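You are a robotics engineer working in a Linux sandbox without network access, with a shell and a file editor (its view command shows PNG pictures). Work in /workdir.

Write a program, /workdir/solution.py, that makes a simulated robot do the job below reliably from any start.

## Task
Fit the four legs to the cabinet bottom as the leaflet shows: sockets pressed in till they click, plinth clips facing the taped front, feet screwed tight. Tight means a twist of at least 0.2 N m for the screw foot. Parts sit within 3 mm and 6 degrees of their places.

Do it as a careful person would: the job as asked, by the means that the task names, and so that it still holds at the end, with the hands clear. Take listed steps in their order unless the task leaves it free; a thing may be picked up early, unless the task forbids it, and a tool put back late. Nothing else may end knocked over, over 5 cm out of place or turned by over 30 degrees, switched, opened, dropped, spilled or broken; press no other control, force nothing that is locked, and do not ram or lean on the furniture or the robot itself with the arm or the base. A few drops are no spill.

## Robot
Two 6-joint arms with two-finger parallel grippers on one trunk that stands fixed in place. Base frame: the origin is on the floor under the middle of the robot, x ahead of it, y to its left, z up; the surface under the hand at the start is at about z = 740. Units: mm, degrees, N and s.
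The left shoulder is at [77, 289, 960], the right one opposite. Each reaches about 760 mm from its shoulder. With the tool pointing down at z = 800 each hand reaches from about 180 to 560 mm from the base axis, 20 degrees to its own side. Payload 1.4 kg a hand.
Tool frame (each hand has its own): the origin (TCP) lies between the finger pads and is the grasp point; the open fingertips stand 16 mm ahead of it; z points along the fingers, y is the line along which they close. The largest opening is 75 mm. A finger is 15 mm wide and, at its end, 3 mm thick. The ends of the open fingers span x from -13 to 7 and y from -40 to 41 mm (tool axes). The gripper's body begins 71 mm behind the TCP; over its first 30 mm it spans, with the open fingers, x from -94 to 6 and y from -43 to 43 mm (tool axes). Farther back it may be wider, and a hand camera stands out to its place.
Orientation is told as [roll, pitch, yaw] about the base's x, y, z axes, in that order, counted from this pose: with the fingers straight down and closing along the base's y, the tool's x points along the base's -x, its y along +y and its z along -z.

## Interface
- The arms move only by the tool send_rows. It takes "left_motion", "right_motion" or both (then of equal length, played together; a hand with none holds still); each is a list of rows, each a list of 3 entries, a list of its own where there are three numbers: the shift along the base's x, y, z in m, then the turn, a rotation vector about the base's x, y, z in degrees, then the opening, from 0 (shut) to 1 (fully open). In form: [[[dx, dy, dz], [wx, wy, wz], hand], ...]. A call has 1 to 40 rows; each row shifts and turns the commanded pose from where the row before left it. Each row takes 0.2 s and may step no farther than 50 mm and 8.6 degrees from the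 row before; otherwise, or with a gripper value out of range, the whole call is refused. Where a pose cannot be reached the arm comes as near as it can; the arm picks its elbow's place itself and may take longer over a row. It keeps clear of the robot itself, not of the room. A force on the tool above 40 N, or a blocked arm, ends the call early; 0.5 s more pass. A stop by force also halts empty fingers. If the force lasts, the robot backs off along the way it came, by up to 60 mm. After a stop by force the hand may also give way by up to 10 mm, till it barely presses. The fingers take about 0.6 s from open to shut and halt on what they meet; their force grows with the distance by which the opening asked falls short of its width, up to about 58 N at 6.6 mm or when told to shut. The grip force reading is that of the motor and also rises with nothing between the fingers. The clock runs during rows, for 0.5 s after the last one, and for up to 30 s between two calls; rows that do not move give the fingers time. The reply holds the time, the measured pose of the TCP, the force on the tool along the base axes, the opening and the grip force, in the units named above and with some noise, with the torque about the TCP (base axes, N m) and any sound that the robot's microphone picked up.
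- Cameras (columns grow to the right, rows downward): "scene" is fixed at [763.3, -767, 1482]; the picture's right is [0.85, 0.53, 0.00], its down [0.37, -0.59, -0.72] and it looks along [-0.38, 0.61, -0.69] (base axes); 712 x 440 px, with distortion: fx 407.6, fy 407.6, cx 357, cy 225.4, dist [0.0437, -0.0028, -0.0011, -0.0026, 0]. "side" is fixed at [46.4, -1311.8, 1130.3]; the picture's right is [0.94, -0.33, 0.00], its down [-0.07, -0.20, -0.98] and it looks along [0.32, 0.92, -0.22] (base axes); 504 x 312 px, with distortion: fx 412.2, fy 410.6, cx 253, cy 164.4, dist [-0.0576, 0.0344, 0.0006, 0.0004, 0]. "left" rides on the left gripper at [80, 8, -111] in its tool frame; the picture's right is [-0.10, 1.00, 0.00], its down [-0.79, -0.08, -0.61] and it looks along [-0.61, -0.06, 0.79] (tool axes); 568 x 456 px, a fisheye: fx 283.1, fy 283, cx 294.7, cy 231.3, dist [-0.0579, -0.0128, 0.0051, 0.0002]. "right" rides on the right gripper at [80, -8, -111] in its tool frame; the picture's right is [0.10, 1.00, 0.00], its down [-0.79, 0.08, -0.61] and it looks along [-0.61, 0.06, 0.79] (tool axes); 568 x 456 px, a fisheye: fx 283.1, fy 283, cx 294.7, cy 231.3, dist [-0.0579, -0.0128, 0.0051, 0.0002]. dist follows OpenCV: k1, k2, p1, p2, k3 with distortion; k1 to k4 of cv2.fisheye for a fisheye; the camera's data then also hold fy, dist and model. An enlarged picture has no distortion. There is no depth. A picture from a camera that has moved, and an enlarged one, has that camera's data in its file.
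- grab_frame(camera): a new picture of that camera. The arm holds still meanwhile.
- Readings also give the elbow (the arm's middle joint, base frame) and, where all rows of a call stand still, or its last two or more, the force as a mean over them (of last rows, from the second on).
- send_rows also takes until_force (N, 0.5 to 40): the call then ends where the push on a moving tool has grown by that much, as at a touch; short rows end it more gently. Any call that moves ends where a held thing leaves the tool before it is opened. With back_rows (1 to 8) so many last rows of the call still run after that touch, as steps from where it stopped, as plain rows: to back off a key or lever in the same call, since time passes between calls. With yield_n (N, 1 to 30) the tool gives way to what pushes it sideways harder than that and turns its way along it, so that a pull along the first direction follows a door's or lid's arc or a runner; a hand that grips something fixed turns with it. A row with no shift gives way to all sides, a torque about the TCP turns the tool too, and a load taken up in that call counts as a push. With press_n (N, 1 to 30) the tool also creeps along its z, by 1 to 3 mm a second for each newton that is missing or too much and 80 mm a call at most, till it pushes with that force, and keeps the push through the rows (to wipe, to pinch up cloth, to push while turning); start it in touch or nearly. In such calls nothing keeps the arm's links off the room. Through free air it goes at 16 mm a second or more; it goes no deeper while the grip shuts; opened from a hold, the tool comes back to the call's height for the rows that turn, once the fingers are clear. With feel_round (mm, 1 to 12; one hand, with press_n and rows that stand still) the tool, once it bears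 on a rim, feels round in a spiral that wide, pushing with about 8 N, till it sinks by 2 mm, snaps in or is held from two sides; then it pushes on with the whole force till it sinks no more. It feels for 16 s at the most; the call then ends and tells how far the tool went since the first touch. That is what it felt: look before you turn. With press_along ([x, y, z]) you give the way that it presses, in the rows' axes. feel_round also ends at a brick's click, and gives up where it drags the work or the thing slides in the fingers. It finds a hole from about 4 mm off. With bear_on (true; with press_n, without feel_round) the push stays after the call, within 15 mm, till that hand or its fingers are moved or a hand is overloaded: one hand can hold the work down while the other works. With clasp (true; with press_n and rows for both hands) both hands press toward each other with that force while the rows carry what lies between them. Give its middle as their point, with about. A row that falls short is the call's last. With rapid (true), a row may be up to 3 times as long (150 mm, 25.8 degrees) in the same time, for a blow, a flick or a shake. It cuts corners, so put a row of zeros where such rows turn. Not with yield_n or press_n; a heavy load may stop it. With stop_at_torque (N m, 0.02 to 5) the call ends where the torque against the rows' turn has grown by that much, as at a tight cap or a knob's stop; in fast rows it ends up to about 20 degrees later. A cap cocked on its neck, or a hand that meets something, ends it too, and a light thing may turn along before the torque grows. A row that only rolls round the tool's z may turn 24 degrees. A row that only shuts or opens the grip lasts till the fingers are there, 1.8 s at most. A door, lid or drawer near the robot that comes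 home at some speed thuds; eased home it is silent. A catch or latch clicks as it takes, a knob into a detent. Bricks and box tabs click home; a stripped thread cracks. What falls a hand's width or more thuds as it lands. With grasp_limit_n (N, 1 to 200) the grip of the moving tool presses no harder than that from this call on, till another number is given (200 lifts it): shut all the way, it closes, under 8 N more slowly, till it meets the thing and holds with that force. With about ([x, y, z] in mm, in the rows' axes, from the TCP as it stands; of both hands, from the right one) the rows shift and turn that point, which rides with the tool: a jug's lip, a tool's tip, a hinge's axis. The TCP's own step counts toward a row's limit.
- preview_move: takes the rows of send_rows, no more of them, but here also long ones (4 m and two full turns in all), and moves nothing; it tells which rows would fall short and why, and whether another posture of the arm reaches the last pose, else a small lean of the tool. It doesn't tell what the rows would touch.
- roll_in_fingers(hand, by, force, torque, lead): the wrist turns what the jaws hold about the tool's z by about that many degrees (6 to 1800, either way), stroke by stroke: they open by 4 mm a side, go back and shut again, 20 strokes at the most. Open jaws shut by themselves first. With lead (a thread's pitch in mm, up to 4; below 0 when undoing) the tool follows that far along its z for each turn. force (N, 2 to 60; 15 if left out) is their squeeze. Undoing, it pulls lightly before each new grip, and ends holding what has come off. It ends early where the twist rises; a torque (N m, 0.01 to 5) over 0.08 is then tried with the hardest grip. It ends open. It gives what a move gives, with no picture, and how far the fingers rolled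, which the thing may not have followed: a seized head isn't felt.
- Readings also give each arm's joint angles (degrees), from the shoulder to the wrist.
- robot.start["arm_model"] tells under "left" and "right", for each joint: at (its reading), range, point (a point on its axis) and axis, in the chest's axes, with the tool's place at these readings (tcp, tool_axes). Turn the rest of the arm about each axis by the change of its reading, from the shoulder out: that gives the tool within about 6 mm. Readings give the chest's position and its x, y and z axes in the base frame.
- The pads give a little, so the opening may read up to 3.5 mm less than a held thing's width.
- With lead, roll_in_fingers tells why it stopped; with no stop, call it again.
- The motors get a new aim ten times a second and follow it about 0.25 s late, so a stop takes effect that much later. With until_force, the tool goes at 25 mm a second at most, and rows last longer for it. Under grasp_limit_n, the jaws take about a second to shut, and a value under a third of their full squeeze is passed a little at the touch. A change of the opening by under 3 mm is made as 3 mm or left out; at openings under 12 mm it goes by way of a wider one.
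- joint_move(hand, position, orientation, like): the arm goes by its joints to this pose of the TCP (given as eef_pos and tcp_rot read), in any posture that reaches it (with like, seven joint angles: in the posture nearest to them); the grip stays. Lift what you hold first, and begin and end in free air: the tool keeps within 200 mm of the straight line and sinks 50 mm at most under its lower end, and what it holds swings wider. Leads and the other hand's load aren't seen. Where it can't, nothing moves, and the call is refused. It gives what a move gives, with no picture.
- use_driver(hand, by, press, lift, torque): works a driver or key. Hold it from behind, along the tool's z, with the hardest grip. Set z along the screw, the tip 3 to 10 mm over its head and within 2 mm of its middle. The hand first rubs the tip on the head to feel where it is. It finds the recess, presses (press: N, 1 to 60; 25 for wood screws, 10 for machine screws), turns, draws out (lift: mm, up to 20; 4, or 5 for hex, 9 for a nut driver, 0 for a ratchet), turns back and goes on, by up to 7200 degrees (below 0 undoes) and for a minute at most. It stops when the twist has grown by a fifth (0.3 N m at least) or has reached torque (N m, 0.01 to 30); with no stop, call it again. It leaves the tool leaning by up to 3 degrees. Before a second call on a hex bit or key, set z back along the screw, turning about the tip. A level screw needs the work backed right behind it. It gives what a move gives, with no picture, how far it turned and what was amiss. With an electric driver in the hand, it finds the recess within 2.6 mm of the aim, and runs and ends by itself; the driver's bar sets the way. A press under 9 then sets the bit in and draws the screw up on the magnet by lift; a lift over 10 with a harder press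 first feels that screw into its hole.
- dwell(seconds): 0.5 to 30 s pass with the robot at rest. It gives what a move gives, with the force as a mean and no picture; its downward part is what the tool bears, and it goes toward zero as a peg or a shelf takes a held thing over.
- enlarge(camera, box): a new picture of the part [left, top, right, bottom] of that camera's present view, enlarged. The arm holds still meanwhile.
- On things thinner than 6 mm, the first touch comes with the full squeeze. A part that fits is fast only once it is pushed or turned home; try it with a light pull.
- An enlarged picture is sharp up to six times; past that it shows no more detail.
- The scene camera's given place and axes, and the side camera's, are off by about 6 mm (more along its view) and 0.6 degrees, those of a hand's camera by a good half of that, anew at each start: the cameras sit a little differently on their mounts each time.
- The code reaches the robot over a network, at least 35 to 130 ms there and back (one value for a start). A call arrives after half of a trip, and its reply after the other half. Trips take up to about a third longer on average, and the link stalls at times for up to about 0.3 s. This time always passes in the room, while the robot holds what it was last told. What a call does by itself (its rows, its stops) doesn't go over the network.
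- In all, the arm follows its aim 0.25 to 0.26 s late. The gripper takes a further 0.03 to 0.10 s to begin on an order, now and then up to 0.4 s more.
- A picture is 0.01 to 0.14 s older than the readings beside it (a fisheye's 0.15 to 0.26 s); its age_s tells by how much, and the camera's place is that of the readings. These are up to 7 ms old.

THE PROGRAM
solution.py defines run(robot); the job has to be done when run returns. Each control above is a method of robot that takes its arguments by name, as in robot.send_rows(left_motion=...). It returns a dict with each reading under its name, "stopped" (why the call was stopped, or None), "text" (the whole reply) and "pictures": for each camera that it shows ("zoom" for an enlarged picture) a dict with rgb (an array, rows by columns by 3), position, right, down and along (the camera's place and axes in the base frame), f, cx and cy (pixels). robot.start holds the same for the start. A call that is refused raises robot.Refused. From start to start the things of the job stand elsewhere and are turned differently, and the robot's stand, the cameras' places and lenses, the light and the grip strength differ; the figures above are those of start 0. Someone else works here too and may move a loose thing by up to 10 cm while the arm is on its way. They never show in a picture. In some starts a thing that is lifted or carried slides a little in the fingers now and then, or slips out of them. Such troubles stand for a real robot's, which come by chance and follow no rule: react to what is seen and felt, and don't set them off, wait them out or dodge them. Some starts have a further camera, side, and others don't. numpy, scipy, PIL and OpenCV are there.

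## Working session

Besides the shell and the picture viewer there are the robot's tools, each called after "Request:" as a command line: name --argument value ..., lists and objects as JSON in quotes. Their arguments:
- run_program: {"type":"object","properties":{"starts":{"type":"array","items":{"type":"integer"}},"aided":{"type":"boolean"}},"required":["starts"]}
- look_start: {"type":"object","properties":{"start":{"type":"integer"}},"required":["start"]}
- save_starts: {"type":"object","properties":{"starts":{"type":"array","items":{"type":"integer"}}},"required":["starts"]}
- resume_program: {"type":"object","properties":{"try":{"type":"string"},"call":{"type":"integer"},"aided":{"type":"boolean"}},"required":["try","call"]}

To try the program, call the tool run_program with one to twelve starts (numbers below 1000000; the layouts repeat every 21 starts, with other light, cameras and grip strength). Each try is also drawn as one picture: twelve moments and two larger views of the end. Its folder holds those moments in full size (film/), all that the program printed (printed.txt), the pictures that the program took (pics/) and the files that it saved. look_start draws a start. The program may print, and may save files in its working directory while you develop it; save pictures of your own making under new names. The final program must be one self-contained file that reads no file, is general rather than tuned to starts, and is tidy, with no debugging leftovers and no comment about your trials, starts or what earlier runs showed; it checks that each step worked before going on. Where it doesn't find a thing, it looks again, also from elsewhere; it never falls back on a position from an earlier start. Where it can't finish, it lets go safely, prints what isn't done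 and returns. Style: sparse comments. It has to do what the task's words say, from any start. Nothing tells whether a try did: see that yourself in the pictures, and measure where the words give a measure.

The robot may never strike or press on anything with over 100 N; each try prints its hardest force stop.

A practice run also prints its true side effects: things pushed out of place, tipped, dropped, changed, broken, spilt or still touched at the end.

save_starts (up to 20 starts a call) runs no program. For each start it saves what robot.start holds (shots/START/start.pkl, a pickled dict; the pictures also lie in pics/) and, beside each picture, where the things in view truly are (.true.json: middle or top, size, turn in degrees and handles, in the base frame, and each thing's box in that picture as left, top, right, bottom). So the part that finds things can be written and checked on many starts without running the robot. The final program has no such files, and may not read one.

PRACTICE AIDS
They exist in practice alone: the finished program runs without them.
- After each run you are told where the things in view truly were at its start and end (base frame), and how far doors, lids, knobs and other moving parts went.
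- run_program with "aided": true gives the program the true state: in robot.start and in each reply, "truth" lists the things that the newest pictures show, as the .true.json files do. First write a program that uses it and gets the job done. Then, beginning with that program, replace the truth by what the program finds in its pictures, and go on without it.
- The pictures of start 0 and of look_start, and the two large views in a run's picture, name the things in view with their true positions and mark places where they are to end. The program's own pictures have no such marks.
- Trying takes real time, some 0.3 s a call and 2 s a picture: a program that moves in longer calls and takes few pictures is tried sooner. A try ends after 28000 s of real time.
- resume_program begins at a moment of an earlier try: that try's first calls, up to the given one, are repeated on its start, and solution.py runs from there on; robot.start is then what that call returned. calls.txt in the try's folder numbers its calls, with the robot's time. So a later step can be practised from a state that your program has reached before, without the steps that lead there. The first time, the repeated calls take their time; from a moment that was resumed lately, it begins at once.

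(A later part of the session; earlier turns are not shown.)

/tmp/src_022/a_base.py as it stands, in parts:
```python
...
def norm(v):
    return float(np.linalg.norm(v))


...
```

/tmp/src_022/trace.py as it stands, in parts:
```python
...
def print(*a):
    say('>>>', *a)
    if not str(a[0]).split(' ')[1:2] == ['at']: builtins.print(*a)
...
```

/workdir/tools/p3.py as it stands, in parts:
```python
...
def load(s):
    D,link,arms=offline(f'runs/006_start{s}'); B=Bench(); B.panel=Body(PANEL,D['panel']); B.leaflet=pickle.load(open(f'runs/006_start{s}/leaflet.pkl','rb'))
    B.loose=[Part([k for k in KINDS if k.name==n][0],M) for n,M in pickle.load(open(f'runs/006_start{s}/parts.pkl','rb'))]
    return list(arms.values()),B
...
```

```bash
cd /workdir && sed -n 1,110p runs/022_start26/dev.txt | cut -c1-220
```

```text
  25   52 calibrated left 12 0.59 (500.0 55.0 758.0 y-76.0 l0.0)
  35   72 survey (1,) s(599 437 l0) s(509 335 l1) s(607 343 l1) s(501 429 l0) c(404 421 l0) c(412 326 l0)
  60  129 calibrated right 12 0.68 (500.0 55.0 758.0 y-76.0 l0.0)
  70  145 survey (-1,) s(599 437 l0) s(509 335 l1) s(607 343 l1) s(501 429 l0) c(404 421 l0) c(412 326 l0) t(430 -261 l0) f(512 -402 l75) f(353 -293 l0) f(511 -274 l0) t(384 -189 l0) f(448 -445 l1) t(675 -204 l1) t(325 -
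  73  158 panel [ 0.6 -1.1  0.   0.   0.   0.1] 0.98
  73  158 == socket (92, 104) real 481
  73  158  choose (508.5 335.1 760.1 y94.7 l0.9) l(507 336 782 h-55 t44 r0 room74) w38 cpu 0.2
  75  162  loose [-1.4 -1.   1.6 -0.8 -0.3 -0.1] 0.87 TRUE d[-16.1  -1.1  -0.2] y-83.0 t0
  75  162  choose (507.1 334.1 761.7 y94.6 l0.1) l(506 336 783 h-55 t45 r0 room72) w38 cpu 0.0
  77  166  reach True [-0.2 -0.   1.4 -0.3  0.   0. ]
  78  167  squeeze True F[-1.3 -0.1  0.3] T0.05 w37.3
  79  169  dest (True, True, '(623.8 -10.0 758.0 y104.1 l0.0)', 'l(622 -8 780 h-46 t45 r-0 room24)') cpu 0.0
  81  173  load False [ 0.2  0.1  0.3 -0.1  0.3  0.2] 0.71 TRUE d[-2.5  3.9  0.3] y-73.0 t1
  81  173  seat [-1.6  1.5 -0.   0.   0.  -0. ] 0.95 [-1.6  1.6  0.3  0.   0.1 -0. ]
  88  183  sink True [ 1.1 -1.1 13.6 -0.5 -0.1 -0.3] -> [-1.1  1.3  2.9  0.2  0.   0.1] calls 2 F[ 1.3 -1.4  8.6] T-0.10 w37.3
  89  187    ! None snap
  89  187  press True (88.8 102.5 -1.0 y-179.8 l0.4) F[-3.2  2.3  1.5] T-0.03 w37.0
  89  187  release (88.8 102.5 -1.0 y-179.8 l0.4) F[-3.2  2.3  1.5] T-0.03 w37.0
  91  190  fitted True [-1.7  2.1  1.   0.3 -0.   0.2] 0.91 TRUE d[-3.1  3.  -0.5] y-74.0 t0
  91  190 == socket (-92, 104) real 584
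  91  190  choose (500.7 429.2 760.4 y94.7 l0.5) l(498 429 783 h5 t20 r0 room123) w38 cpu 0.1
  93  196  loose [-0.9  0.2  1.4 -0.2 -0.4  0. ] 0.94 TRUE d[-20.8  -2.4  -0.2] y-83.0 t0
  93  196  choose (499.8 429.4 761.7 y94.7 l0.3) l(497 429 784 h5 t20 r0 room124) w38 cpu 0.0
  94  198  reach True [-0.1 -0.4 -0.2 -0.2  0.1 -0.4]
  95  199  squeeze True F[-1.2 -1.   0.6] T-0.06 w37.0
  96  201  dest (True, True, '(579.1 168.5 758.0 y104.1 l0.0)', 'l(577 168 780 h14 t20 r0 room35)') cpu 0.0
  98  205  load False [ 0.1  0.1  0.5 -0.4  0.6 -0.1] 0.92 TRUE d[-10.4   0.9   0.1] y-73.0 t1
  98  205  seat [-2.1  2.2  0.3  0.   0.   0.1] 0.94 [-2.   2.1 -0.2  0.2 -0.   0.1]
 105  215  sink True [ 0.7  1.1 15.1  0.5  0.1  0.3] -> [-0.4 -0.2  3.4 -0.4  0.1 -0.2] calls 2 F[ 0.5 -0.6 10. ] T0.10 w37.0
 106  218    ! None snap
 106  218  press True (-93.4 101.8 -0.4 y179.8 l0.9) F[-4.6  1.   2.2] T0.08 w37.0
 106  218  release (-93.4 101.8 -0.4 y179.8 l0.9) F[-4.6  1.   2.2] T0.08 w37.0
 108  221  fitted True [-1.6  2.1  1.5 -0.6 -0.1  0.1] 0.94 TRUE d[-10.4   1.4  -1. ] y-74.0 t1
 108  221 == socket (92, -104) real 681
 108  221  choose (607.0 343.0 759.7 y94.3 l0.5) l(604 343 782 h4 t25 r1 room56) w38 cpu 0.0
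 110  225  loose [-1.7 -0.9  2.1 -0.4 -0.2  0.4] 0.94 TRUE d[-17.2   2.9  -0.3] y-83.0 t0
 110  225  choose (605.2 342.1 761.8 y94.6 l0.2) l(602 342 785 h5 t25 r0 room58) w38 cpu 0.0
 113  230  reach True [-1.4 -0.7  1.6 -0.   0.  -0.2]
 114  232  squeeze True F[-0.2  0.5  1.3] T0.05 w37.0
 115  233  dest (True, True, '(422.0 -60.6 758.0 y104.1 l0.0)', 'l(418 -62 782 h14 t25 r0 room38)') cpu 0.0
 117  237  load False [ 0.4  0.1  0.8 -0.3  0.3 -0.2] 0.93 TRUE d[-1.3 -5.1  0.2] y-73.0 t1
 117  237  seat [-0.5  2.5  0.2  0.   0.   0.2] 0.93 [-1.   2.9  0.5  0.1 -0.1  0.2]
 121  250  sink True [ 0.2 -0.6 13.   0.1  0.  -0. ] -> [-1.5 -0.4  3.2 -0.4  1.5 -0.2] calls 3 F[ 0.6 -2.1  7.8] T-0.02 w37.0
 122  253    ! None snap
 122  253  press True (89.9 -104.9 0.1 y-179.9 l1.5) F[-0.7  0.   3. ] T-0.02 w37.0
 122  253  release (89.9 -104.9 0.1 y-179.9 l1.5) F[-0.7  0.   3. ] T-0.02 w37.0
 124  256  fitted True [-1.   2.   1.3 -0.2  1.   0.2] 0.95 TRUE d[-1.2 -5.4 -0.8] y-74.0 t1
 124  256 == socket (-92, -104) real 783
 124  256  choose (599.0 437.0 760.1 y94.3 l0.2) l(596 437 783 h4 t20 r0 room31) w38 cpu 0.0
 126  262  loose [-0.7 -1.9  1.6  0.1  0.1  0.2] 0.94 TRUE d[-22.3   3.9  -0.2] y-83.0 t0
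 126  262  choose (598.3 435.2 761.7 y94.5 l0.2) l(596 435 784 h5 t20 r0 room31) w38 cpu 0.0
 129  267  reach True [-1.7  0.4  1.1 -0.   0.4 -0.1]
 130  268  squeeze True F[ 6.7  2.9 -0.1] T-0.08 w37.0
 131  269  dest (True, True, '(377.3 117.9 758.0 y104.1 l0.0)', 'l(374 117 782 h14 t20 r0 room110)') cpu 0.0
 133  273  load False [-0.  -0.1 -0.   0.4  0.1 -0.2] 0.93 TRUE d[-8.1 -7.4 -0.1] y-73.0 t0
 133  273  seat [-1.5  1.8 -0.2  0.   0.  -0. ] 0.93 [-1.5  1.8 -0.2  0.1 -0.  -0. ]
 140  284  sink True [ 1.7 -1.9 16.  -0.5 -0.  -0.5] -> [-1.2  0.9  5.5  0.1  0.2  0.2] calls 2 F[1.6 0.2 8.8] T-0.16 w37.0
 141  287    ! None snap
 141  287  press True (-95.1 -105.6 0.1 y-179.7 l0.2) F[ 1.5 -1.4  2.3] T-0.14 w37.0
 141  287  release (-95.1 -105.6 0.1 y-179.7 l0.2) F[ 1.5 -1.4  2.3] T-0.14 w37.0
 143  290  fitted True [-1.5  2.2  1.   0.2 -0.1  0.2] 0.95 TRUE d[-8.8 -7.1 -0.5] y-73.0 t0
 143  290 == tube (92, 104) real 888
 143  290  choose (324.6 -211.8 740.9 y24.8 l0.2) l(323 -210 801 h-50 t50 r-0 room92) w32 cpu 0.4
 145  295  loose [-0.6  1.  -0.6  0.1 -0.3 -1.7] 0.79 TRUE d[ 6.1 -9.3 -0.3] y85.0 t0
 145  295  choose (324.1 -210.8 740.3 y23.1 l0.3) l(323 -209 800 h-52 t50 r0 room95) w32 cpu 0.1
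 147  299  reach True [-1.4  1.5 -0.4  0.3  0.  -0. ]
 148  300  squeeze True F[-2.3  6.9  1.4] T0.00 w30.7
 149  302  dest (True, True, '(623.8 -10.0 762.0 y44.1 l0.0)', 'l(621 -8 821 h-31 t50 r-0 room44)') cpu 0.0
 151  307  load False [ 1.1 -0.1  0.4 -0.1  0.3  0.1] 0.59 TRUE d[-2.3  3.3 -0.4] y106.0 t2
 151  307  seat [-1.6  1.8  0.3  0.   0.   0.2] 0.93 [-1.6  1.9  0.3  0.2  0.   0.2]
 157  315  sink True [-0.5  1.5 25.5 -0.  -0.1  0.4] -> [-1.   0.1 11.4 -0.1  0.1 -0.2] calls 1 F[ 0.1 -0.4  1.4] T0.00 w30.7
 159  318  release (88.8 100.2 0.8 y120.2 l0.6) F[ 4.7 -2.3  7.4] T-0.01 w30.7
 161  322  fitted True [-2.2  2.2  1.  -0.1  0.  -0. ] 0.80 TRUE d[-2.6  2.7 -1. ] y107.0 t0
 161  322 == tube (-92, 104) real 971
 161  322  choose (384.2 -189.0 750.5 y27.1 l0.1) l(383 -188 810 h-33 t45 r-0 room55) w32 cpu 0.4
 163  326  loose [ 0.7  1.  -1.3 -0.  -0.4  0.8] 0.71 TRUE d[ 4.4 -7.  -0.2] y-90.0 t0
 163  326  choose (384.9 -188.0 749.2 y27.9 l0.3) l(383 -187 809 h-32 t45 r0 room56) w32 cpu 0.1
 166  332  reach True [-0.9  0.4 -2.5  0.1  0.  -0.1]
 167  334  squeeze True F[0.9 0.  1.2] T-0.01 w30.7
 168  335  dest (True, True, '(579.1 168.5 762.0 y44.1 l0.0)', 'l(576 169 818 h-16 t45 r-0 room138)') cpu 0.0
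 170  339  load False [-0.2  0.   0.3 -0.  -0.4  0.3] 0.70 TRUE d[-8.8  1.5 -0.3] y-74.0 t1
 170  339  seat [-2.1  2.3  1.   0.   0.   0.1] 0.94 [-2.   2.1  1.  -0.5 -0.1  0.1]
 174  346  sink True [-0.4  0.2 27.7 -0.2  0.   0.1] -> [-2.6  1.2 10.1  0.2  0.8  0.1] calls 2 F[ 2.4 -0.4  1.1] T-0.02 w30.7
 176  349  release (-96.4 100.1 1.8 y120.1 l0.6) F[ 0.2 -0.8  8.4] T0.00 w30.7
 178  352  fitted True [-2.9  2.   0.9 -0.1  0.3  2.7] 0.85 TRUE d[-9.5  1.5 -0.9] y-74.0 t0
 178  352 == tube (92, -104) real 1065
 178  352  choose (429.7 -260.7 749.5 y46.2 l0.1) r(427 -260 811 h-14 t15 r-0 room109) w32 cpu 0.2
 181  360  loose [ 0.2  0.3  0.8 -0.  -0.2  1.1] 0.75 TRUE d[ 7.2 -4.7 -1.4] y-70.0 t0
 181  360  choose (429.9 -260.3 750.4 y47.2 l0.2) r(427 -260 812 h-13 t15 r-0 room109) w32 cpu 0.1
 184  365  reach True [-0.1 -1.1 -0.7  0.1  0.3  0. ]
 185  367  squeeze True F[-0.5  0.7  0.8] T0.03 w30.7
 186  368  dest (True, True, '(422.0 -60.6 762.0 y104.1 l0.0)', 'r(420 -62 823 h44 t15 r0 room92)') cpu 0.0
 188  372  load False [-0.6  0.3  0.9  0.1 -0.2  0. ] 0.69 TRUE d[-0.  -5.4 -0.9] y-14.0 t0
 188  372  seat [-1.3  3.2  1.   0.   0.   0.1] 0.91 [-1.7  3.2  1.  -0.   0.8  0.1]
 194  381  sink True [-0.6 -1.1 28.   0.  -0.  -0.1] -> [-0.6  0.6 12.7 -0.1  0.1  0. ] calls 1 F[0.8 0.3 0.9] T0.01 w30.7
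 196  384  release (87.7 -106.4 3.1 y-179.7 l0.7) F[-0.8 -0.8  7. ] T-0.02 w30.7
 198  386  fitted True [-2.7  4.   1.9 -0.1  0.9  2.5] 0.81 TRUE d[-0.2 -6.5 -0.9] y-13.0 t1
 198  386 == tube (-92, -104) real 1152
 198  386  choose (675.0 -203.7 740.1 y-17.5 l0.7) r(674 -204 800 h13 t44 r-0 room34) w32 cpu 0.1
 200  391  loose [ 0.7 -0.1  0.6  0.5 -0.6 59.7] 0.91 TRUE d[ 3.5  4.9 -0.7] y-135.0 t0
 200  391  choose (675.7 -203.8 740.7 y42.2 l0.1) r(673 -204 801 h12 t45 r0 room37) w32 cpu 0.1
 202  395  reach True [-0.5  0.5 -2.   0.3  0.2 -0.3]
 203  396  squeeze True F[-1.9 -0.7  1.2] T0.03 w30.7
 204  398  dest (True, True, '(377.3 117.9 762.0 y104.1 l0.0)', 'r(377 116 820 h74 t45 r0 room112)') cpu 0.0
 206  403  load False [ 0.   0.2  0.4 -0.3  0.1 -0.8] 0.75 TRUE d[-6.9 -7.5  0.1] y-73.0 t1
 206  403  seat [-3.3  2.6  0.6  0.   0.   0.3] 0.96 [-3.3  2.6  0.6  0.1  0.1  0.3]
 210  409  sink True [ 0.1 -0.  28.2  0.  -0.1 -0. ] -> [-0.1 -0.7 10.4 -0.  -0.1 -0. ] calls 1 F[-1.9 -1.3  0.1] T-0.03 w30.4
 212  412  release (-95.8 -110.0 1.2 y-179.5 l0.5) F[0.4 1.3 8.3] T-0.03 w30.4
 214  415  fitted True [-3.5  1.6  1.1  0.2  0.   2.6] 0.85 TRUE d[-7.8 -6.4 -1.1] y-74.0 t0
 214  415 == clip (92, -104) real 1233
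```

```bash
cd /workdir && cat > /tmp/t1.py <<'E'
import pickle,sys,numpy as np
s=sys.argv[1]
log=pickle.load(open(f'runs/{s}/log.pkl','rb'))
last={}
tgt=np.array([float(a) for a in sys.argv[2:4]])
for c,name,k,r in log:
    tr=r.get('truth')
    if not tr: continue
    tr=tr if isinstance(tr,list) else tr.get('things',[])
    row=[]
    for t in tr:
        if t['name'] in('leg socket','leg tube','screw foot') and np.linalg.norm(np.array(t['centre'][:2])-tgt)<9:
            row.append((t['name'][-4:],tuple(t['centre']),t['tilt']))
    if row and row!=last:
        print(c,name,r['t'],sorted(row)); last=row
print(tr[0])
E
python3 /tmp/t1.py 022_start26 618 -6 | cut -c1-220 | head -60
```

```text
80 send_rows 173.0 [('cket', (622.0, -4.0, 793.0), 1)]
82 send_rows 174.9 [('cket', (620.0, -5.0, 782.0), 0)]
83 send_rows 176.2 [('cket', (618.0, -5.0, 777.0), 0)]
84 send_rows 177.4 [('cket', (620.0, -6.0, 781.0), 1)]
85 send_rows 178.7 [('cket', (618.0, -5.0, 779.0), 1)]
86 send_rows 179.9 [('cket', (620.0, -6.0, 780.0), 1)]
87 send_rows 181.6 [('cket', (621.0, -5.0, 776.0), 1)]
88 send_rows 183.0 [('cket', (620.0, -5.0, 773.0), 0)]
89 send_rows 186.7 [('cket', (619.0, -5.0, 767.0), 0)]
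150 send_rows 306.6 [('cket', (619.0, -5.0, 767.0), 0), ('tube', (617.0, -6.0, 849.0), 2)]
152 send_rows 308.3 [('cket', (619.0, -5.0, 767.0), 0), ('tube', (621.0, -7.0, 838.0), 1)]
153 send_rows 309.6 [('cket', (619.0, -5.0, 767.0), 0), ('tube', (622.0, -5.0, 838.0), 1)]
154 send_rows 310.8 [('cket', (619.0, -5.0, 767.0), 0), ('tube', (619.0, -3.0, 835.0), 1)]
155 send_rows 312.1 [('cket', (619.0, -5.0, 767.0), 0), ('tube', (621.0, -4.0, 839.0), 1)]
156 send_rows 313.3 [('cket', (619.0, -5.0, 767.0), 0), ('tube', (619.0, -3.0, 836.0), 0)]
157 send_rows 315.2 [('cket', (619.0, -5.0, 767.0), 0), ('tube', (619.0, -5.0, 822.0), 1)]
158 send_rows 316.6 [('cket', (619.0, -5.0, 767.0), 0), ('tube', (619.0, -5.0, 810.0), 0)]
174 send_rows 345.8 [('cket', (619.0, -4.0, 767.0), 0), ('tube', (619.0, -4.0, 810.0), 0)]
259 send_rows 504.6 [('cket', (619.0, -4.0, 767.0), 0), ('foot', (622.0, -11.0, 899.0), 1), ('tube', (619.0, -4.0, 810.0), 0)]
261 send_rows 506.4 [('cket', (619.0, -4.0, 767.0), 0), ('foot', (617.0, -4.0, 883.0), 1), ('tube', (619.0, -4.0, 810.0), 0)]
262 send_rows 507.7 [('cket', (619.0, -4.0, 767.0), 0), ('foot', (620.0, -3.0, 885.0), 1), ('tube', (619.0, -4.0, 810.0), 0)]
263 send_rows 508.9 [('cket', (619.0, -4.0, 767.0), 0), ('foot', (618.0, -4.0, 883.0), 1), ('tube', (619.0, -4.0, 810.0), 0)]
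264 send_rows 510.6 [('cket', (619.0, -4.0, 767.0), 0), ('foot', (618.0, -4.0, 878.0), 0), ('tube', (619.0, -4.0, 810.0), 0)]
266 send_rows 516.3 [('cket', (619.0, -4.0, 767.0), 0), ('foot', (619.0, -4.0, 878.0), 0), ('tube', (619.0, -4.0, 810.0), 0)]
273 send_rows 526.2 [('cket', (619.0, -4.0, 767.0), 0), ('foot', (618.0, -4.0, 878.0), 1), ('tube', (618.0, -4.0, 810.0), 1)]
274 send_rows 530.7 [('cket', (619.0, -4.0, 767.0), 0), ('foot', (619.0, -4.0, 877.0), 1), ('tube', (619.0, -4.0, 810.0), 0)]
275 send_rows 535.6 [('cket', (619.0, -4.0, 767.0), 0), ('foot', (618.0, -4.0, 877.0), 0), ('tube', (618.0, -4.0, 810.0), 0)]
276 send_rows 539.0 [('cket', (619.0, -4.0, 767.0), 0), ('foot', (619.0, -4.0, 876.0), 0), ('tube', (619.0, -4.0, 810.0), 0)]
277 send_rows 543.7 [('cket', (619.0, -4.0, 767.0), 0), ('foot', (618.0, -4.0, 876.0), 1), ('tube', (618.0, -4.0, 810.0), 1)]
278 send_rows 547.0 [('cket', (619.0, -4.0, 767.0), 0), ('foot', (620.0, -5.0, 875.0), 1), ('tube', (619.0, -5.0, 810.0), 1)]
279 send_rows 552.2 [('cket', (619.0, -4.0, 767.0), 0), ('foot', (617.0, -4.0, 876.0), 1), ('tube', (618.0, -4.0, 810.0), 1)]
280 send_rows 555.8 [('cket', (619.0, -4.0, 767.0), 0), ('foot', (619.0, -4.0, 875.0), 1), ('tube', (619.0, -4.0, 810.0), 0)]
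281 send_rows 561.0 [('cket', (619.0, -4.0, 767.0), 0), ('foot', (618.0, -4.0, 875.0), 1), ('tube', (618.0, -4.0, 810.0), 0)]
282 send_rows 564.3 [('cket', (619.0, -4.0, 767.0), 0), ('foot', (619.0, -4.0, 874.0), 0), ('tube', (619.0, -4.0, 810.0), 0)]
283 send_rows 569.0 [('cket', (619.0, -4.0, 767.0), 0), ('foot', (618.0, -5.0, 874.0), 0), ('tube', (618.0, -5.0, 810.0), 0)]
284 send_rows 572.7 [('cket', (619.0, -4.0, 767.0), 0), ('foot', (619.0, -4.0, 873.0), 0), ('tube', (619.0, -4.0, 810.0), 0)]
285 send_rows 577.4 [('cket', (619.0, -4.0, 767.0), 0), ('foot', (618.0, -4.0, 873.0), 0), ('tube', (618.0, -4.0, 810.0), 0)]
286 send_rows 580.7 [('cket', (619.0, -4.0, 767.0), 0), ('foot', (619.0, -4.0, 872.0), 0), ('tube', (619.0, -4.0, 810.0), 0)]
287 send_rows 585.7 [('cket', (619.0, -4.0, 767.0), 0), ('foot', (618.0, -4.0, 872.0), 0), ('tube', (618.0, -4.0, 810.0), 0)]
288 send_rows 589.8 [('cket', (619.0, -5.0, 767.0), 0), ('foot', (619.0, -5.0, 871.0), 0), ('tube', (619.0, -5.0, 810.0), 0)]
289 send_rows 594.5 [('cket', (619.0, -4.0, 767.0), 0), ('foot', (618.0, -4.0, 871.0), 0), ('tube', (618.0, -4.0, 810.0), 0)]
290 send_rows 597.8 [('cket', (619.0, -4.0, 767.0), 0), ('foot', (619.0, -4.0, 870.0), 1), ('tube', (619.0, -4.0, 810.0), 0)]
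291 send_rows 603.0 [('cket', (619.0, -4.0, 767.0), 0), ('foot', (617.0, -4.0, 871.0), 1), ('tube', (618.0, -4.0, 810.0), 1)]
292 send_rows 606.6 [('cket', (619.0, -4.0, 767.0), 0), ('foot', (619.0, -4.0, 870.0), 0), ('tube', (619.0, -4.0, 810.0), 0)]
293 send_rows 611.9 [('cket', (619.0, -4.0, 767.0), 0), ('foot', (618.0, -4.0, 870.0), 0), ('tube', (618.0, -4.0, 810.0), 0)]
294 send_rows 615.2 [('cket', (619.0, -5.0, 767.0), 0), ('foot', (619.0, -5.0, 869.0), 0), ('tube', (619.0, -5.0, 810.0), 0)]
295 send_rows 620.4 [('cket', (619.0, -5.0, 767.0), 0), ('foot', (618.0, -4.0, 869.0), 0), ('tube', (618.0, -4.0, 810.0), 0)]
296 send_rows 623.7 [('cket', (619.0, -5.0, 767.0), 0), ('foot', (619.0, -4.0, 868.0), 0), ('tube', (619.0, -5.0, 810.0), 0)]
297 send_rows 628.4 [('cket', (619.0, -5.0, 767.0), 0), ('foot', (619.0, -5.0, 868.0), 0), ('tube', (619.0, -5.0, 810.0), 0)]
298 send_rows 632.1 [('cket', (619.0, -5.0, 767.0), 0), ('foot', (619.0, -5.0, 867.0), 1), ('tube', (619.0, -5.0, 810.0), 0)]
299 send_rows 636.8 [('cket', (619.0, -5.0, 767.0), 0), ('foot', (618.0, -5.0, 867.0), 0), ('tube', (618.0, -5.0, 810.0), 0)]
300 send_rows 640.1 [('cket', (619.0, -5.0, 767.0), 0), ('foot', (619.0, -5.0, 866.0), 0), ('tube', (619.0, -5.0, 810.0), 0)]
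301 send_rows 644.6 [('cket', (619.0, -5.0, 767.0), 0), ('foot', (617.0, -4.0, 866.0), 1), ('tube', (618.0, -4.0, 810.0), 1)]
302 send_rows 648.3 [('cket', (619.0, -5.0, 767.0), 0), ('foot', (619.0, -4.0, 865.0), 0), ('tube', (619.0, -4.0, 810.0), 0)]
303 send_rows 652.8 [('cket', (619.0, -5.0, 767.0), 0), ('foot', (617.0, -4.0, 866.0), 1), ('tube', (618.0, -4.0, 810.0), 1)]
304 send_rows 656.1 [('cket', (619.0, -5.0, 767.0), 0), ('foot', (619.0, -5.0, 865.0), 0), ('tube', (619.0, -5.0, 810.0), 0)]
305 send_rows 660.6 [('cket', (619.0, -5.0, 767.0), 0), ('foot', (618.0, -4.0, 865.0), 1), ('tube', (618.0, -4.0, 810.0), 1)]
306 send_rows 664.7 [('cket', (619.0, -5.0, 767.0), 0), ('foot', (618.0, -5.0, 864.0), 0), ('tube', (619.0, -5.0, 810.0), 0)]
307 send_rows 668.2 [('cket', (619.0, -5.0, 767.0), 0), ('foot', (619.0, -4.0, 864.0), 0), ('tube', (619.0, -5.0, 810.0), 0)]
308 send_rows 673.4 [('cket', (619.0, -5.0, 767.0), 0), ('foot', (617.0, -4.0, 864.0), 1), ('tube', (618.0, -4.0, 810.0), 1)]
```

```bash
cd /workdir && grep -n "== foot (92, 104)" -A75 runs/022_start26/dev.txt | cut -c1-200
```

```text
136: 251  485 == foot (92, 104) real 1416
137- 251  485  choose (510.7 -273.9 748.5 y-9.4 l0.4) r(509 -273 787 h-24 t55 r-0 room81) w57 cpu 0.6
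138- 254  494  loose [-0.8 -0.6  0.3 -0.2 -0.1 -1.5] 0.92 TRUE d[ 8.  -0.6  0.2] y-90.0 t0
139- 254  494  choose (509.9 -274.5 748.8 y-11.0 l0.3) r(509 -274 787 h-26 t55 r-0 room81) w57 cpu 0.2
140- 256  497  reach True [-1.4  0.  -2.5  0.2  0.2 -0.1]
141- 257  499  squeeze True F[0.3 1.  2.1] T-0.02 w56.1
142- 258  501  dest (True, True, '(623.8 -10.0 840.0 y59.1 l0.0)', 'r(622 -12 876 h44 t55 r0 room49)') cpu 0.0
143- 260  505  load False [ 0.2  0.5  0.2 -0.3 -0.7  0.1] 0.88 TRUE d[-1.2  2.6 -0.2] y-21.0 t1
144- 260  505  seat [-2.9  3.5  0.5  0.   0.   0. ] 0.82 [-2.8  3.5  0.5 -0.  -0.  -0.8]
145- 264  511  sink True [-0.5 -0.2 21.4 -0.4 -0.1  0.3] -> [-0.3 -0.8 15.7 -0.1  0.2 -0.5] calls 1 F[0.2 0.3 2.2] T-0.01 w56.1
146- 265  513  release (86.4 100.6 96.0 y95.0 l0.3) F[-2.  -1.3  2.4] T0.06 w56.1
147- 267  516  fitted True [-3.4  3.1 17.4 -0.2  0.2 -0.6] 0.92 TRUE d[-1.5  2.8 -1.4] y-61.0 t0
148- 267  516  stroke r(623 -11 878 h64 t60 r0 room33) span 75
149- 269  520  fitted True [-2.9  2.2 16.3 -0.3  0.1  4.4] 0.91 TRUE d[-1.9  3.7 -0.3] y-61.0 t0
150- 272  525  reach True [-0.6 -0.2 -2.7 -0.3  0.2 -0.1]
151- 273  526  squeeze True F[-1.6  0.   1. ] T0.01 w56.1
152- 274  531    turn 10 [ -2.1 -74. ] F[-2.8 -2.5  2.6] T0.08 w56.1
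153- 275  536    turn 18 [ 4.1 74.2] F[10.7  2.5  1.2] T-0.05 w55.4
154- 275  536  squeeze True F[10.7  2.5  1.2] T-0.05 w55.4
155- 276  539    turn 10 [ -3.7 -74.8] F[-1.6 -3.3  2.6] T0.06 w55.4
156- 277  544    turn 18 [ 1.  74.9] F[-2.7 -1.3 -0.2] T-0.03 w56.8
157- 277  544  squeeze True F[-2.7 -1.3 -0.2] T-0.03 w56.8
158- 278  547    turn 10 [ -2.4 -74.9] F[-2.9 -3.   2.8] T0.08 w56.8
159- 279  552    turn 18 [ 3.2 74.9] F[-2.9 -1.5  0.7] T-0.06 w55.1
160- 279  552  squeeze True F[-2.9 -1.5  0.7] T-0.06 w55.1
161- 280  556    turn 10 [ -2.8 -74.5] F[-1.6 -1.8  2.5] T0.09 w55.1
162- 281  561    turn 18 [ 0.8 74.5] F[-1.8 -0.2  0.6] T-0.02 w56.8
163- 281  561  squeeze True F[-1.8 -0.2  0.6] T-0.02 w56.8
164- 282  564    turn 10 [ -2.  -74.8] F[4.2 3.2 1.5] T-0.02 w56.8
165- 283  569    turn 18 [ 1.8 74.7] F[-3.3 -1.1 -0.8] T0.01 w55.4
166- 283  569  squeeze True F[-3.3 -1.1 -0.8] T0.01 w55.4
167- 284  573    turn 10 [ -2.7 -74.4] F[-2.6 -1.7  2.8] T0.06 w55.4
168- 285  577    turn 18 [ 0.4 74.3] F[-3.9 -0.9  0.2] T-0.03 w56.4
169- 285  577  squeeze True F[-3.9 -0.9  0.2] T-0.03 w56.4
170- 286  581    turn 10 [ -2.2 -74.3] F[-1.9 -1.1  2.3] T0.09 w56.4
171- 287  586    turn 18 [ 1.8 74.3] F[-1.9 -0.3  0.1] T0.01 w55.8
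172- 287  586  squeeze True F[-1.9 -0.3  0.1] T0.01 w55.8
173- 288  590    turn 10 [ -2.3 -74.2] F[-2.6 -0.7  3.4] T0.10 w55.8
174- 289  594    turn 18 [ 3.2 74.1] F[-1.1 -0.3  0.4] T-0.01 w56.1
175- 289  594  squeeze True F[-1.1 -0.3  0.4] T-0.01 w56.1
176- 290  598    turn 10 [ -2.9 -74.5] F[-5.2 -3.2  2.1] T0.10 w56.1
177- 291  603    turn 18 [ 1.2 74.6] F[-3.1 -0.6  1.2] T-0.03 w56.4
178- 291  603  squeeze True F[-3.1 -0.6  1.2] T-0.03 w56.4
179- 292  607    turn 10 [ -2.1 -74.8] F[1.6 0.9 2.8] T0.08 w56.4
180- 293  612    turn 18 [ 2.  74.6] F[-1.9  0.3  0.2] T-0.04 w55.8
181- 293  612  squeeze True F[-1.9  0.3  0.2] T-0.04 w55.8
182- 294  615    turn 10 [ -2.8 -74.3] F[-2.4 -1.6  2.9] T0.08 w55.8
183- 295  620    turn 18 [ 2.6 74.5] F[-2.1 -0.5  0.2] T-0.04 w56.8
184- 295  620  squeeze True F[-2.1 -0.5  0.2] T-0.04 w56.8
185- 296  624    turn 10 [ -2.5 -74.7] F[-2.5 -1.7  3.5] T0.09 w56.8
186- 297  628    turn 18 [ 0.9 74.6] F[-0.6 -0.4  0.7] T0.01 w55.1
187- 297  628  squeeze True F[-0.6 -0.4  0.7] T0.01 w55.1
188- 298  632    turn 10 [ -2.7 -74.6] F[-2.1 -2.   2.9] T0.12 w55.1
189- 299  637    turn 18 [ 2.  74.5] F[ 0.1 -0.3  0.9] T-0.02 w56.8
190- 299  637  squeeze True F[ 0.1 -0.3  0.9] T-0.02 w56.8
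191- 300  640    turn 10 [ -2.4 -74.4] F[4.4 2.3 2.7] T0.11 w56.8
192- 301  645    turn 18 [ 1.8 74.5] F[2.2 0.8 1.4] T-0.04 w55.4
193- 301  645  squeeze True F[2.2 0.8 1.4] T-0.04 w55.4
194- 302  648    turn 10 [ -2.6 -74.6] F[-2.  -1.1  2.7] T0.07 w55.4
195- 303  653    turn 18 [ 1.1 74.5] F[3.1 1.1 0.8] T0.00 w56.4
196- 303  653  squeeze True F[3.1 1.1 0.8] T0.00 w56.4
197- 304  656    turn 10 [ -2.9 -74.4] F[0.7 0.  4. ] T0.07 w56.4
198- 305  661    turn 18 [ 2.9 74.4] F[-0.8  0.3  1.4] T-0.02 w56.1
199- 305  661  squeeze True F[-0.8  0.3  1.4] T-0.02 w56.1
200- 306  665    turn 8 [ -2.9 -57.3] F[-1.5 -0.9  2.6] T0.09 w56.1
201- 307  668    turn 7 [ -0.  -17.1] F[-2.7 -2.9  2.7] T0.09 w56.1
202- 308  673    turn 18 [ 1.6 74.4] F[-0.5 -0.8  0.4] T-0.01 w55.8
203- 308  673  squeeze True F[-0.5 -0.8  0.4] T-0.01 w55.8
204- 309  680    ! stopped in row 20 (right hand): the torque grew by the amount asked; the commanded pose is 
205- 309  680    turn 26 [ -0.1 -53.9] F[3.2 2.1 0.8] T0.00 w55.8
206- 310  682    turn 1 [-2.3 -2.2] F[2.8 2.5 3.6] T0.06 w55.8
207- 311  683    turn 1 [ 0.  -1.9] F[2.4 2.8 2.6] T0.09 w55.8
208- 312  684    turn 1 [-0.5 -2. ] F[1.5 0.5 4.7] T0.08 w55.8
209- 313  687    turn 6 [  0.3 -14.6] F[2.2 1.4 3.1] T0.06 w55.8
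210- 314  692    turn 17 [ 0.9 74.7] F[-2.7 -0.5  0.2] T-0.01 w56.8
211- 314  692  squeeze True F[-2.7 -0.5  0.2] T-0.01 w56.8
```

```bash
cd /workdir && python3 /tmp/t1.py 022_start26 618 -6 | cut -c1-220 | tail -n +61 | head -50; sed -n 211,240p runs/022_start26/dev.txt | cut -c1-200
```

```text
309 send_rows 680.4 [('cket', (619.0, -5.0, 767.0), 0), ('foot', (619.0, -4.0, 863.0), 0), ('tube', (619.0, -4.0, 810.0), 0)]
310 send_rows 681.6 [('cket', (619.0, -5.0, 767.0), 0), ('foot', (619.0, -5.0, 863.0), 0), ('tube', (619.0, -5.0, 810.0), 0)]
311 send_rows 682.9 [('cket', (619.0, -5.0, 767.0), 0), ('foot', (618.0, -6.0, 863.0), 1), ('tube', (619.0, -5.0, 810.0), 1)]
312 send_rows 684.1 [('cket', (619.0, -5.0, 767.0), 0), ('foot', (618.0, -7.0, 863.0), 2), ('tube', (618.0, -6.0, 810.0), 2)]
313 send_rows 687.0 [('cket', (619.0, -5.0, 767.0), 0), ('foot', (619.0, -3.0, 863.0), 1), ('tube', (619.0, -4.0, 810.0), 1)]
314 send_rows 692.0 [('cket', (619.0, -5.0, 767.0), 0), ('foot', (616.0, -4.0, 863.0), 2), ('tube', (617.0, -4.0, 810.0), 2)]
315 send_rows 698.0 [('cket', (619.0, -5.0, 767.0), 0), ('foot', (617.0, -3.0, 863.0), 2), ('tube', (618.0, -4.0, 810.0), 2)]
316 send_rows 699.3 [('cket', (619.0, -5.0, 767.0), 0), ('foot', (617.0, -4.0, 863.0), 1), ('tube', (618.0, -4.0, 810.0), 1)]
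317 send_rows 700.5 [('cket', (619.0, -5.0, 767.0), 0), ('foot', (617.0, -5.0, 863.0), 1), ('tube', (618.0, -5.0, 810.0), 1)]
318 send_rows 701.8 [('cket', (619.0, -5.0, 767.0), 0), ('foot', (617.0, -6.0, 863.0), 1), ('tube', (618.0, -5.0, 810.0), 1)]
319 send_rows 705.0 [('cket', (619.0, -5.0, 767.0), 0), ('foot', (618.0, -3.0, 862.0), 1), ('tube', (618.0, -4.0, 810.0), 1)]
320 send_rows 710.2 [('cket', (619.0, -5.0, 767.0), 0), ('foot', (616.0, -3.0, 863.0), 2), ('tube', (617.0, -4.0, 810.0), 2)]
321 send_rows 714.0 [('cket', (618.0, -4.0, 767.0), 1), ('foot', (615.0, -2.0, 863.0), 2), ('tube', (617.0, -4.0, 811.0), 2)]
322 send_rows 715.2 [('cket', (618.0, -4.0, 767.0), 1), ('foot', (616.0, -2.0, 863.0), 2), ('tube', (617.0, -4.0, 811.0), 2)]
325 send_rows 721.0 [('cket', (618.0, -5.0, 767.0), 1), ('foot', (617.0, -4.0, 863.0), 1), ('tube', (618.0, -4.0, 811.0), 1)]
331 send_rows 729.1 [('cket', (618.0, -5.0, 767.0), 1), ('foot', (616.0, -3.0, 863.0), 1), ('tube', (617.0, -4.0, 811.0), 1)]
332 send_rows 731.7 [('cket', (618.0, -5.0, 768.0), 1), ('foot', (614.0, -4.0, 863.0), 2), ('tube', (616.0, -4.0, 811.0), 2)]
333 send_rows 732.9 [('cket', (618.0, -5.0, 768.0), 1), ('foot', (615.0, -3.0, 863.0), 2), ('tube', (617.0, -4.0, 811.0), 2)]
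334 send_rows 734.2 [('cket', (618.0, -5.0, 768.0), 2), ('foot', (615.0, -3.0, 863.0), 2), ('tube', (617.0, -4.0, 811.0), 2)]
335 send_rows 735.4 [('cket', (618.0, -5.0, 768.0), 1), ('foot', (615.0, -3.0, 863.0), 2), ('tube', (617.0, -4.0, 811.0), 2)]
336 send_rows 738.7 [('cket', (618.0, -5.0, 768.0), 1), ('foot', (616.0, -4.0, 863.0), 1), ('tube', (617.0, -4.0, 811.0), 1)]
364 send_rows 804.8 [('cket', (618.0, -5.0, 768.0), 1), ('foot', (616.0, -4.0, 863.0), 1), ('tube', (617.0, -5.0, 811.0), 1)]
388 send_rows 931.2 [('cket', (618.0, -5.0, 768.0), 1), ('foot', (616.0, -5.0, 863.0), 1), ('tube', (617.0, -5.0, 811.0), 1)]
503 send_rows 1313.3 [('cket', (618.0, -6.0, 768.0), 1), ('foot', (616.0, -5.0, 863.0), 1), ('tube', (617.0, -5.0, 811.0), 1)]
{'name': 'bottom panel', 'centre': [493.0, 54.0, 749.0], 'size': [264.0, 300.0, 18.0], 'yaw': -74.0, 'tilt': 0, 'foot_top_z': [740.0, 758.0]}
 314  692  squeeze True F[-2.7 -0.5  0.2] T-0.01 w56.8
 315  698    ! stopped in row 18 (right hand): the torque grew by the amount asked; the commanded pose is 
 315  698    turn 26 [  0.2 -48.9] F[1.  0.2 0.1] T0.01 w56.8
 316  699    turn 1 [-2.8 -2.4] F[0.  0.7 2.6] T0.11 w56.8
 317  700    turn 1 [-0.6 -2.4] F[ 0.6 -0.5  4.1] T0.12 w56.8
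 318  702    turn 1 [ 0.  -1.8] F[-0.7  0.2  3.5] T0.07 w56.8
 319  705    turn 8 [  0.5 -18.4] F[-0.9 -2.1  2.2] T0.22 w56.8
 320  710    turn 18 [ 1.8 74.2] F[-2.5 -0.7  1.3] T-0.02 w55.4
 320  710  squeeze True F[-2.5 -0.7  1.3] T-0.02 w55.4
 321  714    ! stopped in row 10 (right hand): the torque grew by the amount asked; the commanded pose is 
 321  714    turn 26 [  0.6 -22.3] F[ 0.8 -0.5  0.2] T0.45 w55.4
 322  715    turn 1 [-2.1 -1.2] F[ 1.8 -0.6  2.2] T0.70 w55.4
 323  716    turn 1 [ 0.1 -0.6] F[3.7 0.7 3.7] T0.85 w55.4
 324  718    turn 1 [ 0.1 -0.3] F[2.2 0.  2. ] T0.88 w55.4
 324  718  release None F[2.2 0.  2. ] T0.88 w55.4
 325  721  tight True 0.0
 326  721  fitted True [-5.   3.7  2.2 -0.7 -0.7 -4.5] 0.91 TRUE d[-1.5  2.1 -1.2] y-21.0 t1
 326  721  stroke r(623 -11 878 h64 t60 r0 room33) span 75
 328  723  fitted True [-4.2  2.4  1.2 -1.  -0.7  3.9] 0.94 TRUE d[-2.3  3.2 -0.2] y-21.0 t1
 330  727  reach True [-0.7 -0.  -0.5  0.3  0.  -0. ]
 331  729  squeeze True F[0.7 0.4 0.2] T0.03 w56.8
 332  732    ! stopped in row 5 (right hand): the torque grew by the amount asked; the commanded pose is  
 332  732    turn 26 [ 0.6 -7.3] F[-2.5 -1.2 -0.6] T0.47 w56.4
 333  733    turn 1 [-1.9 -1.3] F[-0.7 -1.9  0.8] T0.65 w56.8
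 334  734    turn 1 [-0.1 -0.6] F[-0.3 -1.2  0.9] T0.82 w56.8
 335  735    turn 1 [-0.  -0.2] F[ 1.  -1.1  0.8] T0.82 w56.4
 335  735  release None F[ 1.  -1.1  0.8] T0.82 w56.4
 336  739  tight True 1.1
 337  739  fitted True [-5.4  2.   2.3 -0.8 -1.  -4.2] 0.94 TRUE d[-2.   3.7 -1.3] y-20.0 t1
 337  739 == foot (-92, 104) real 2387
```

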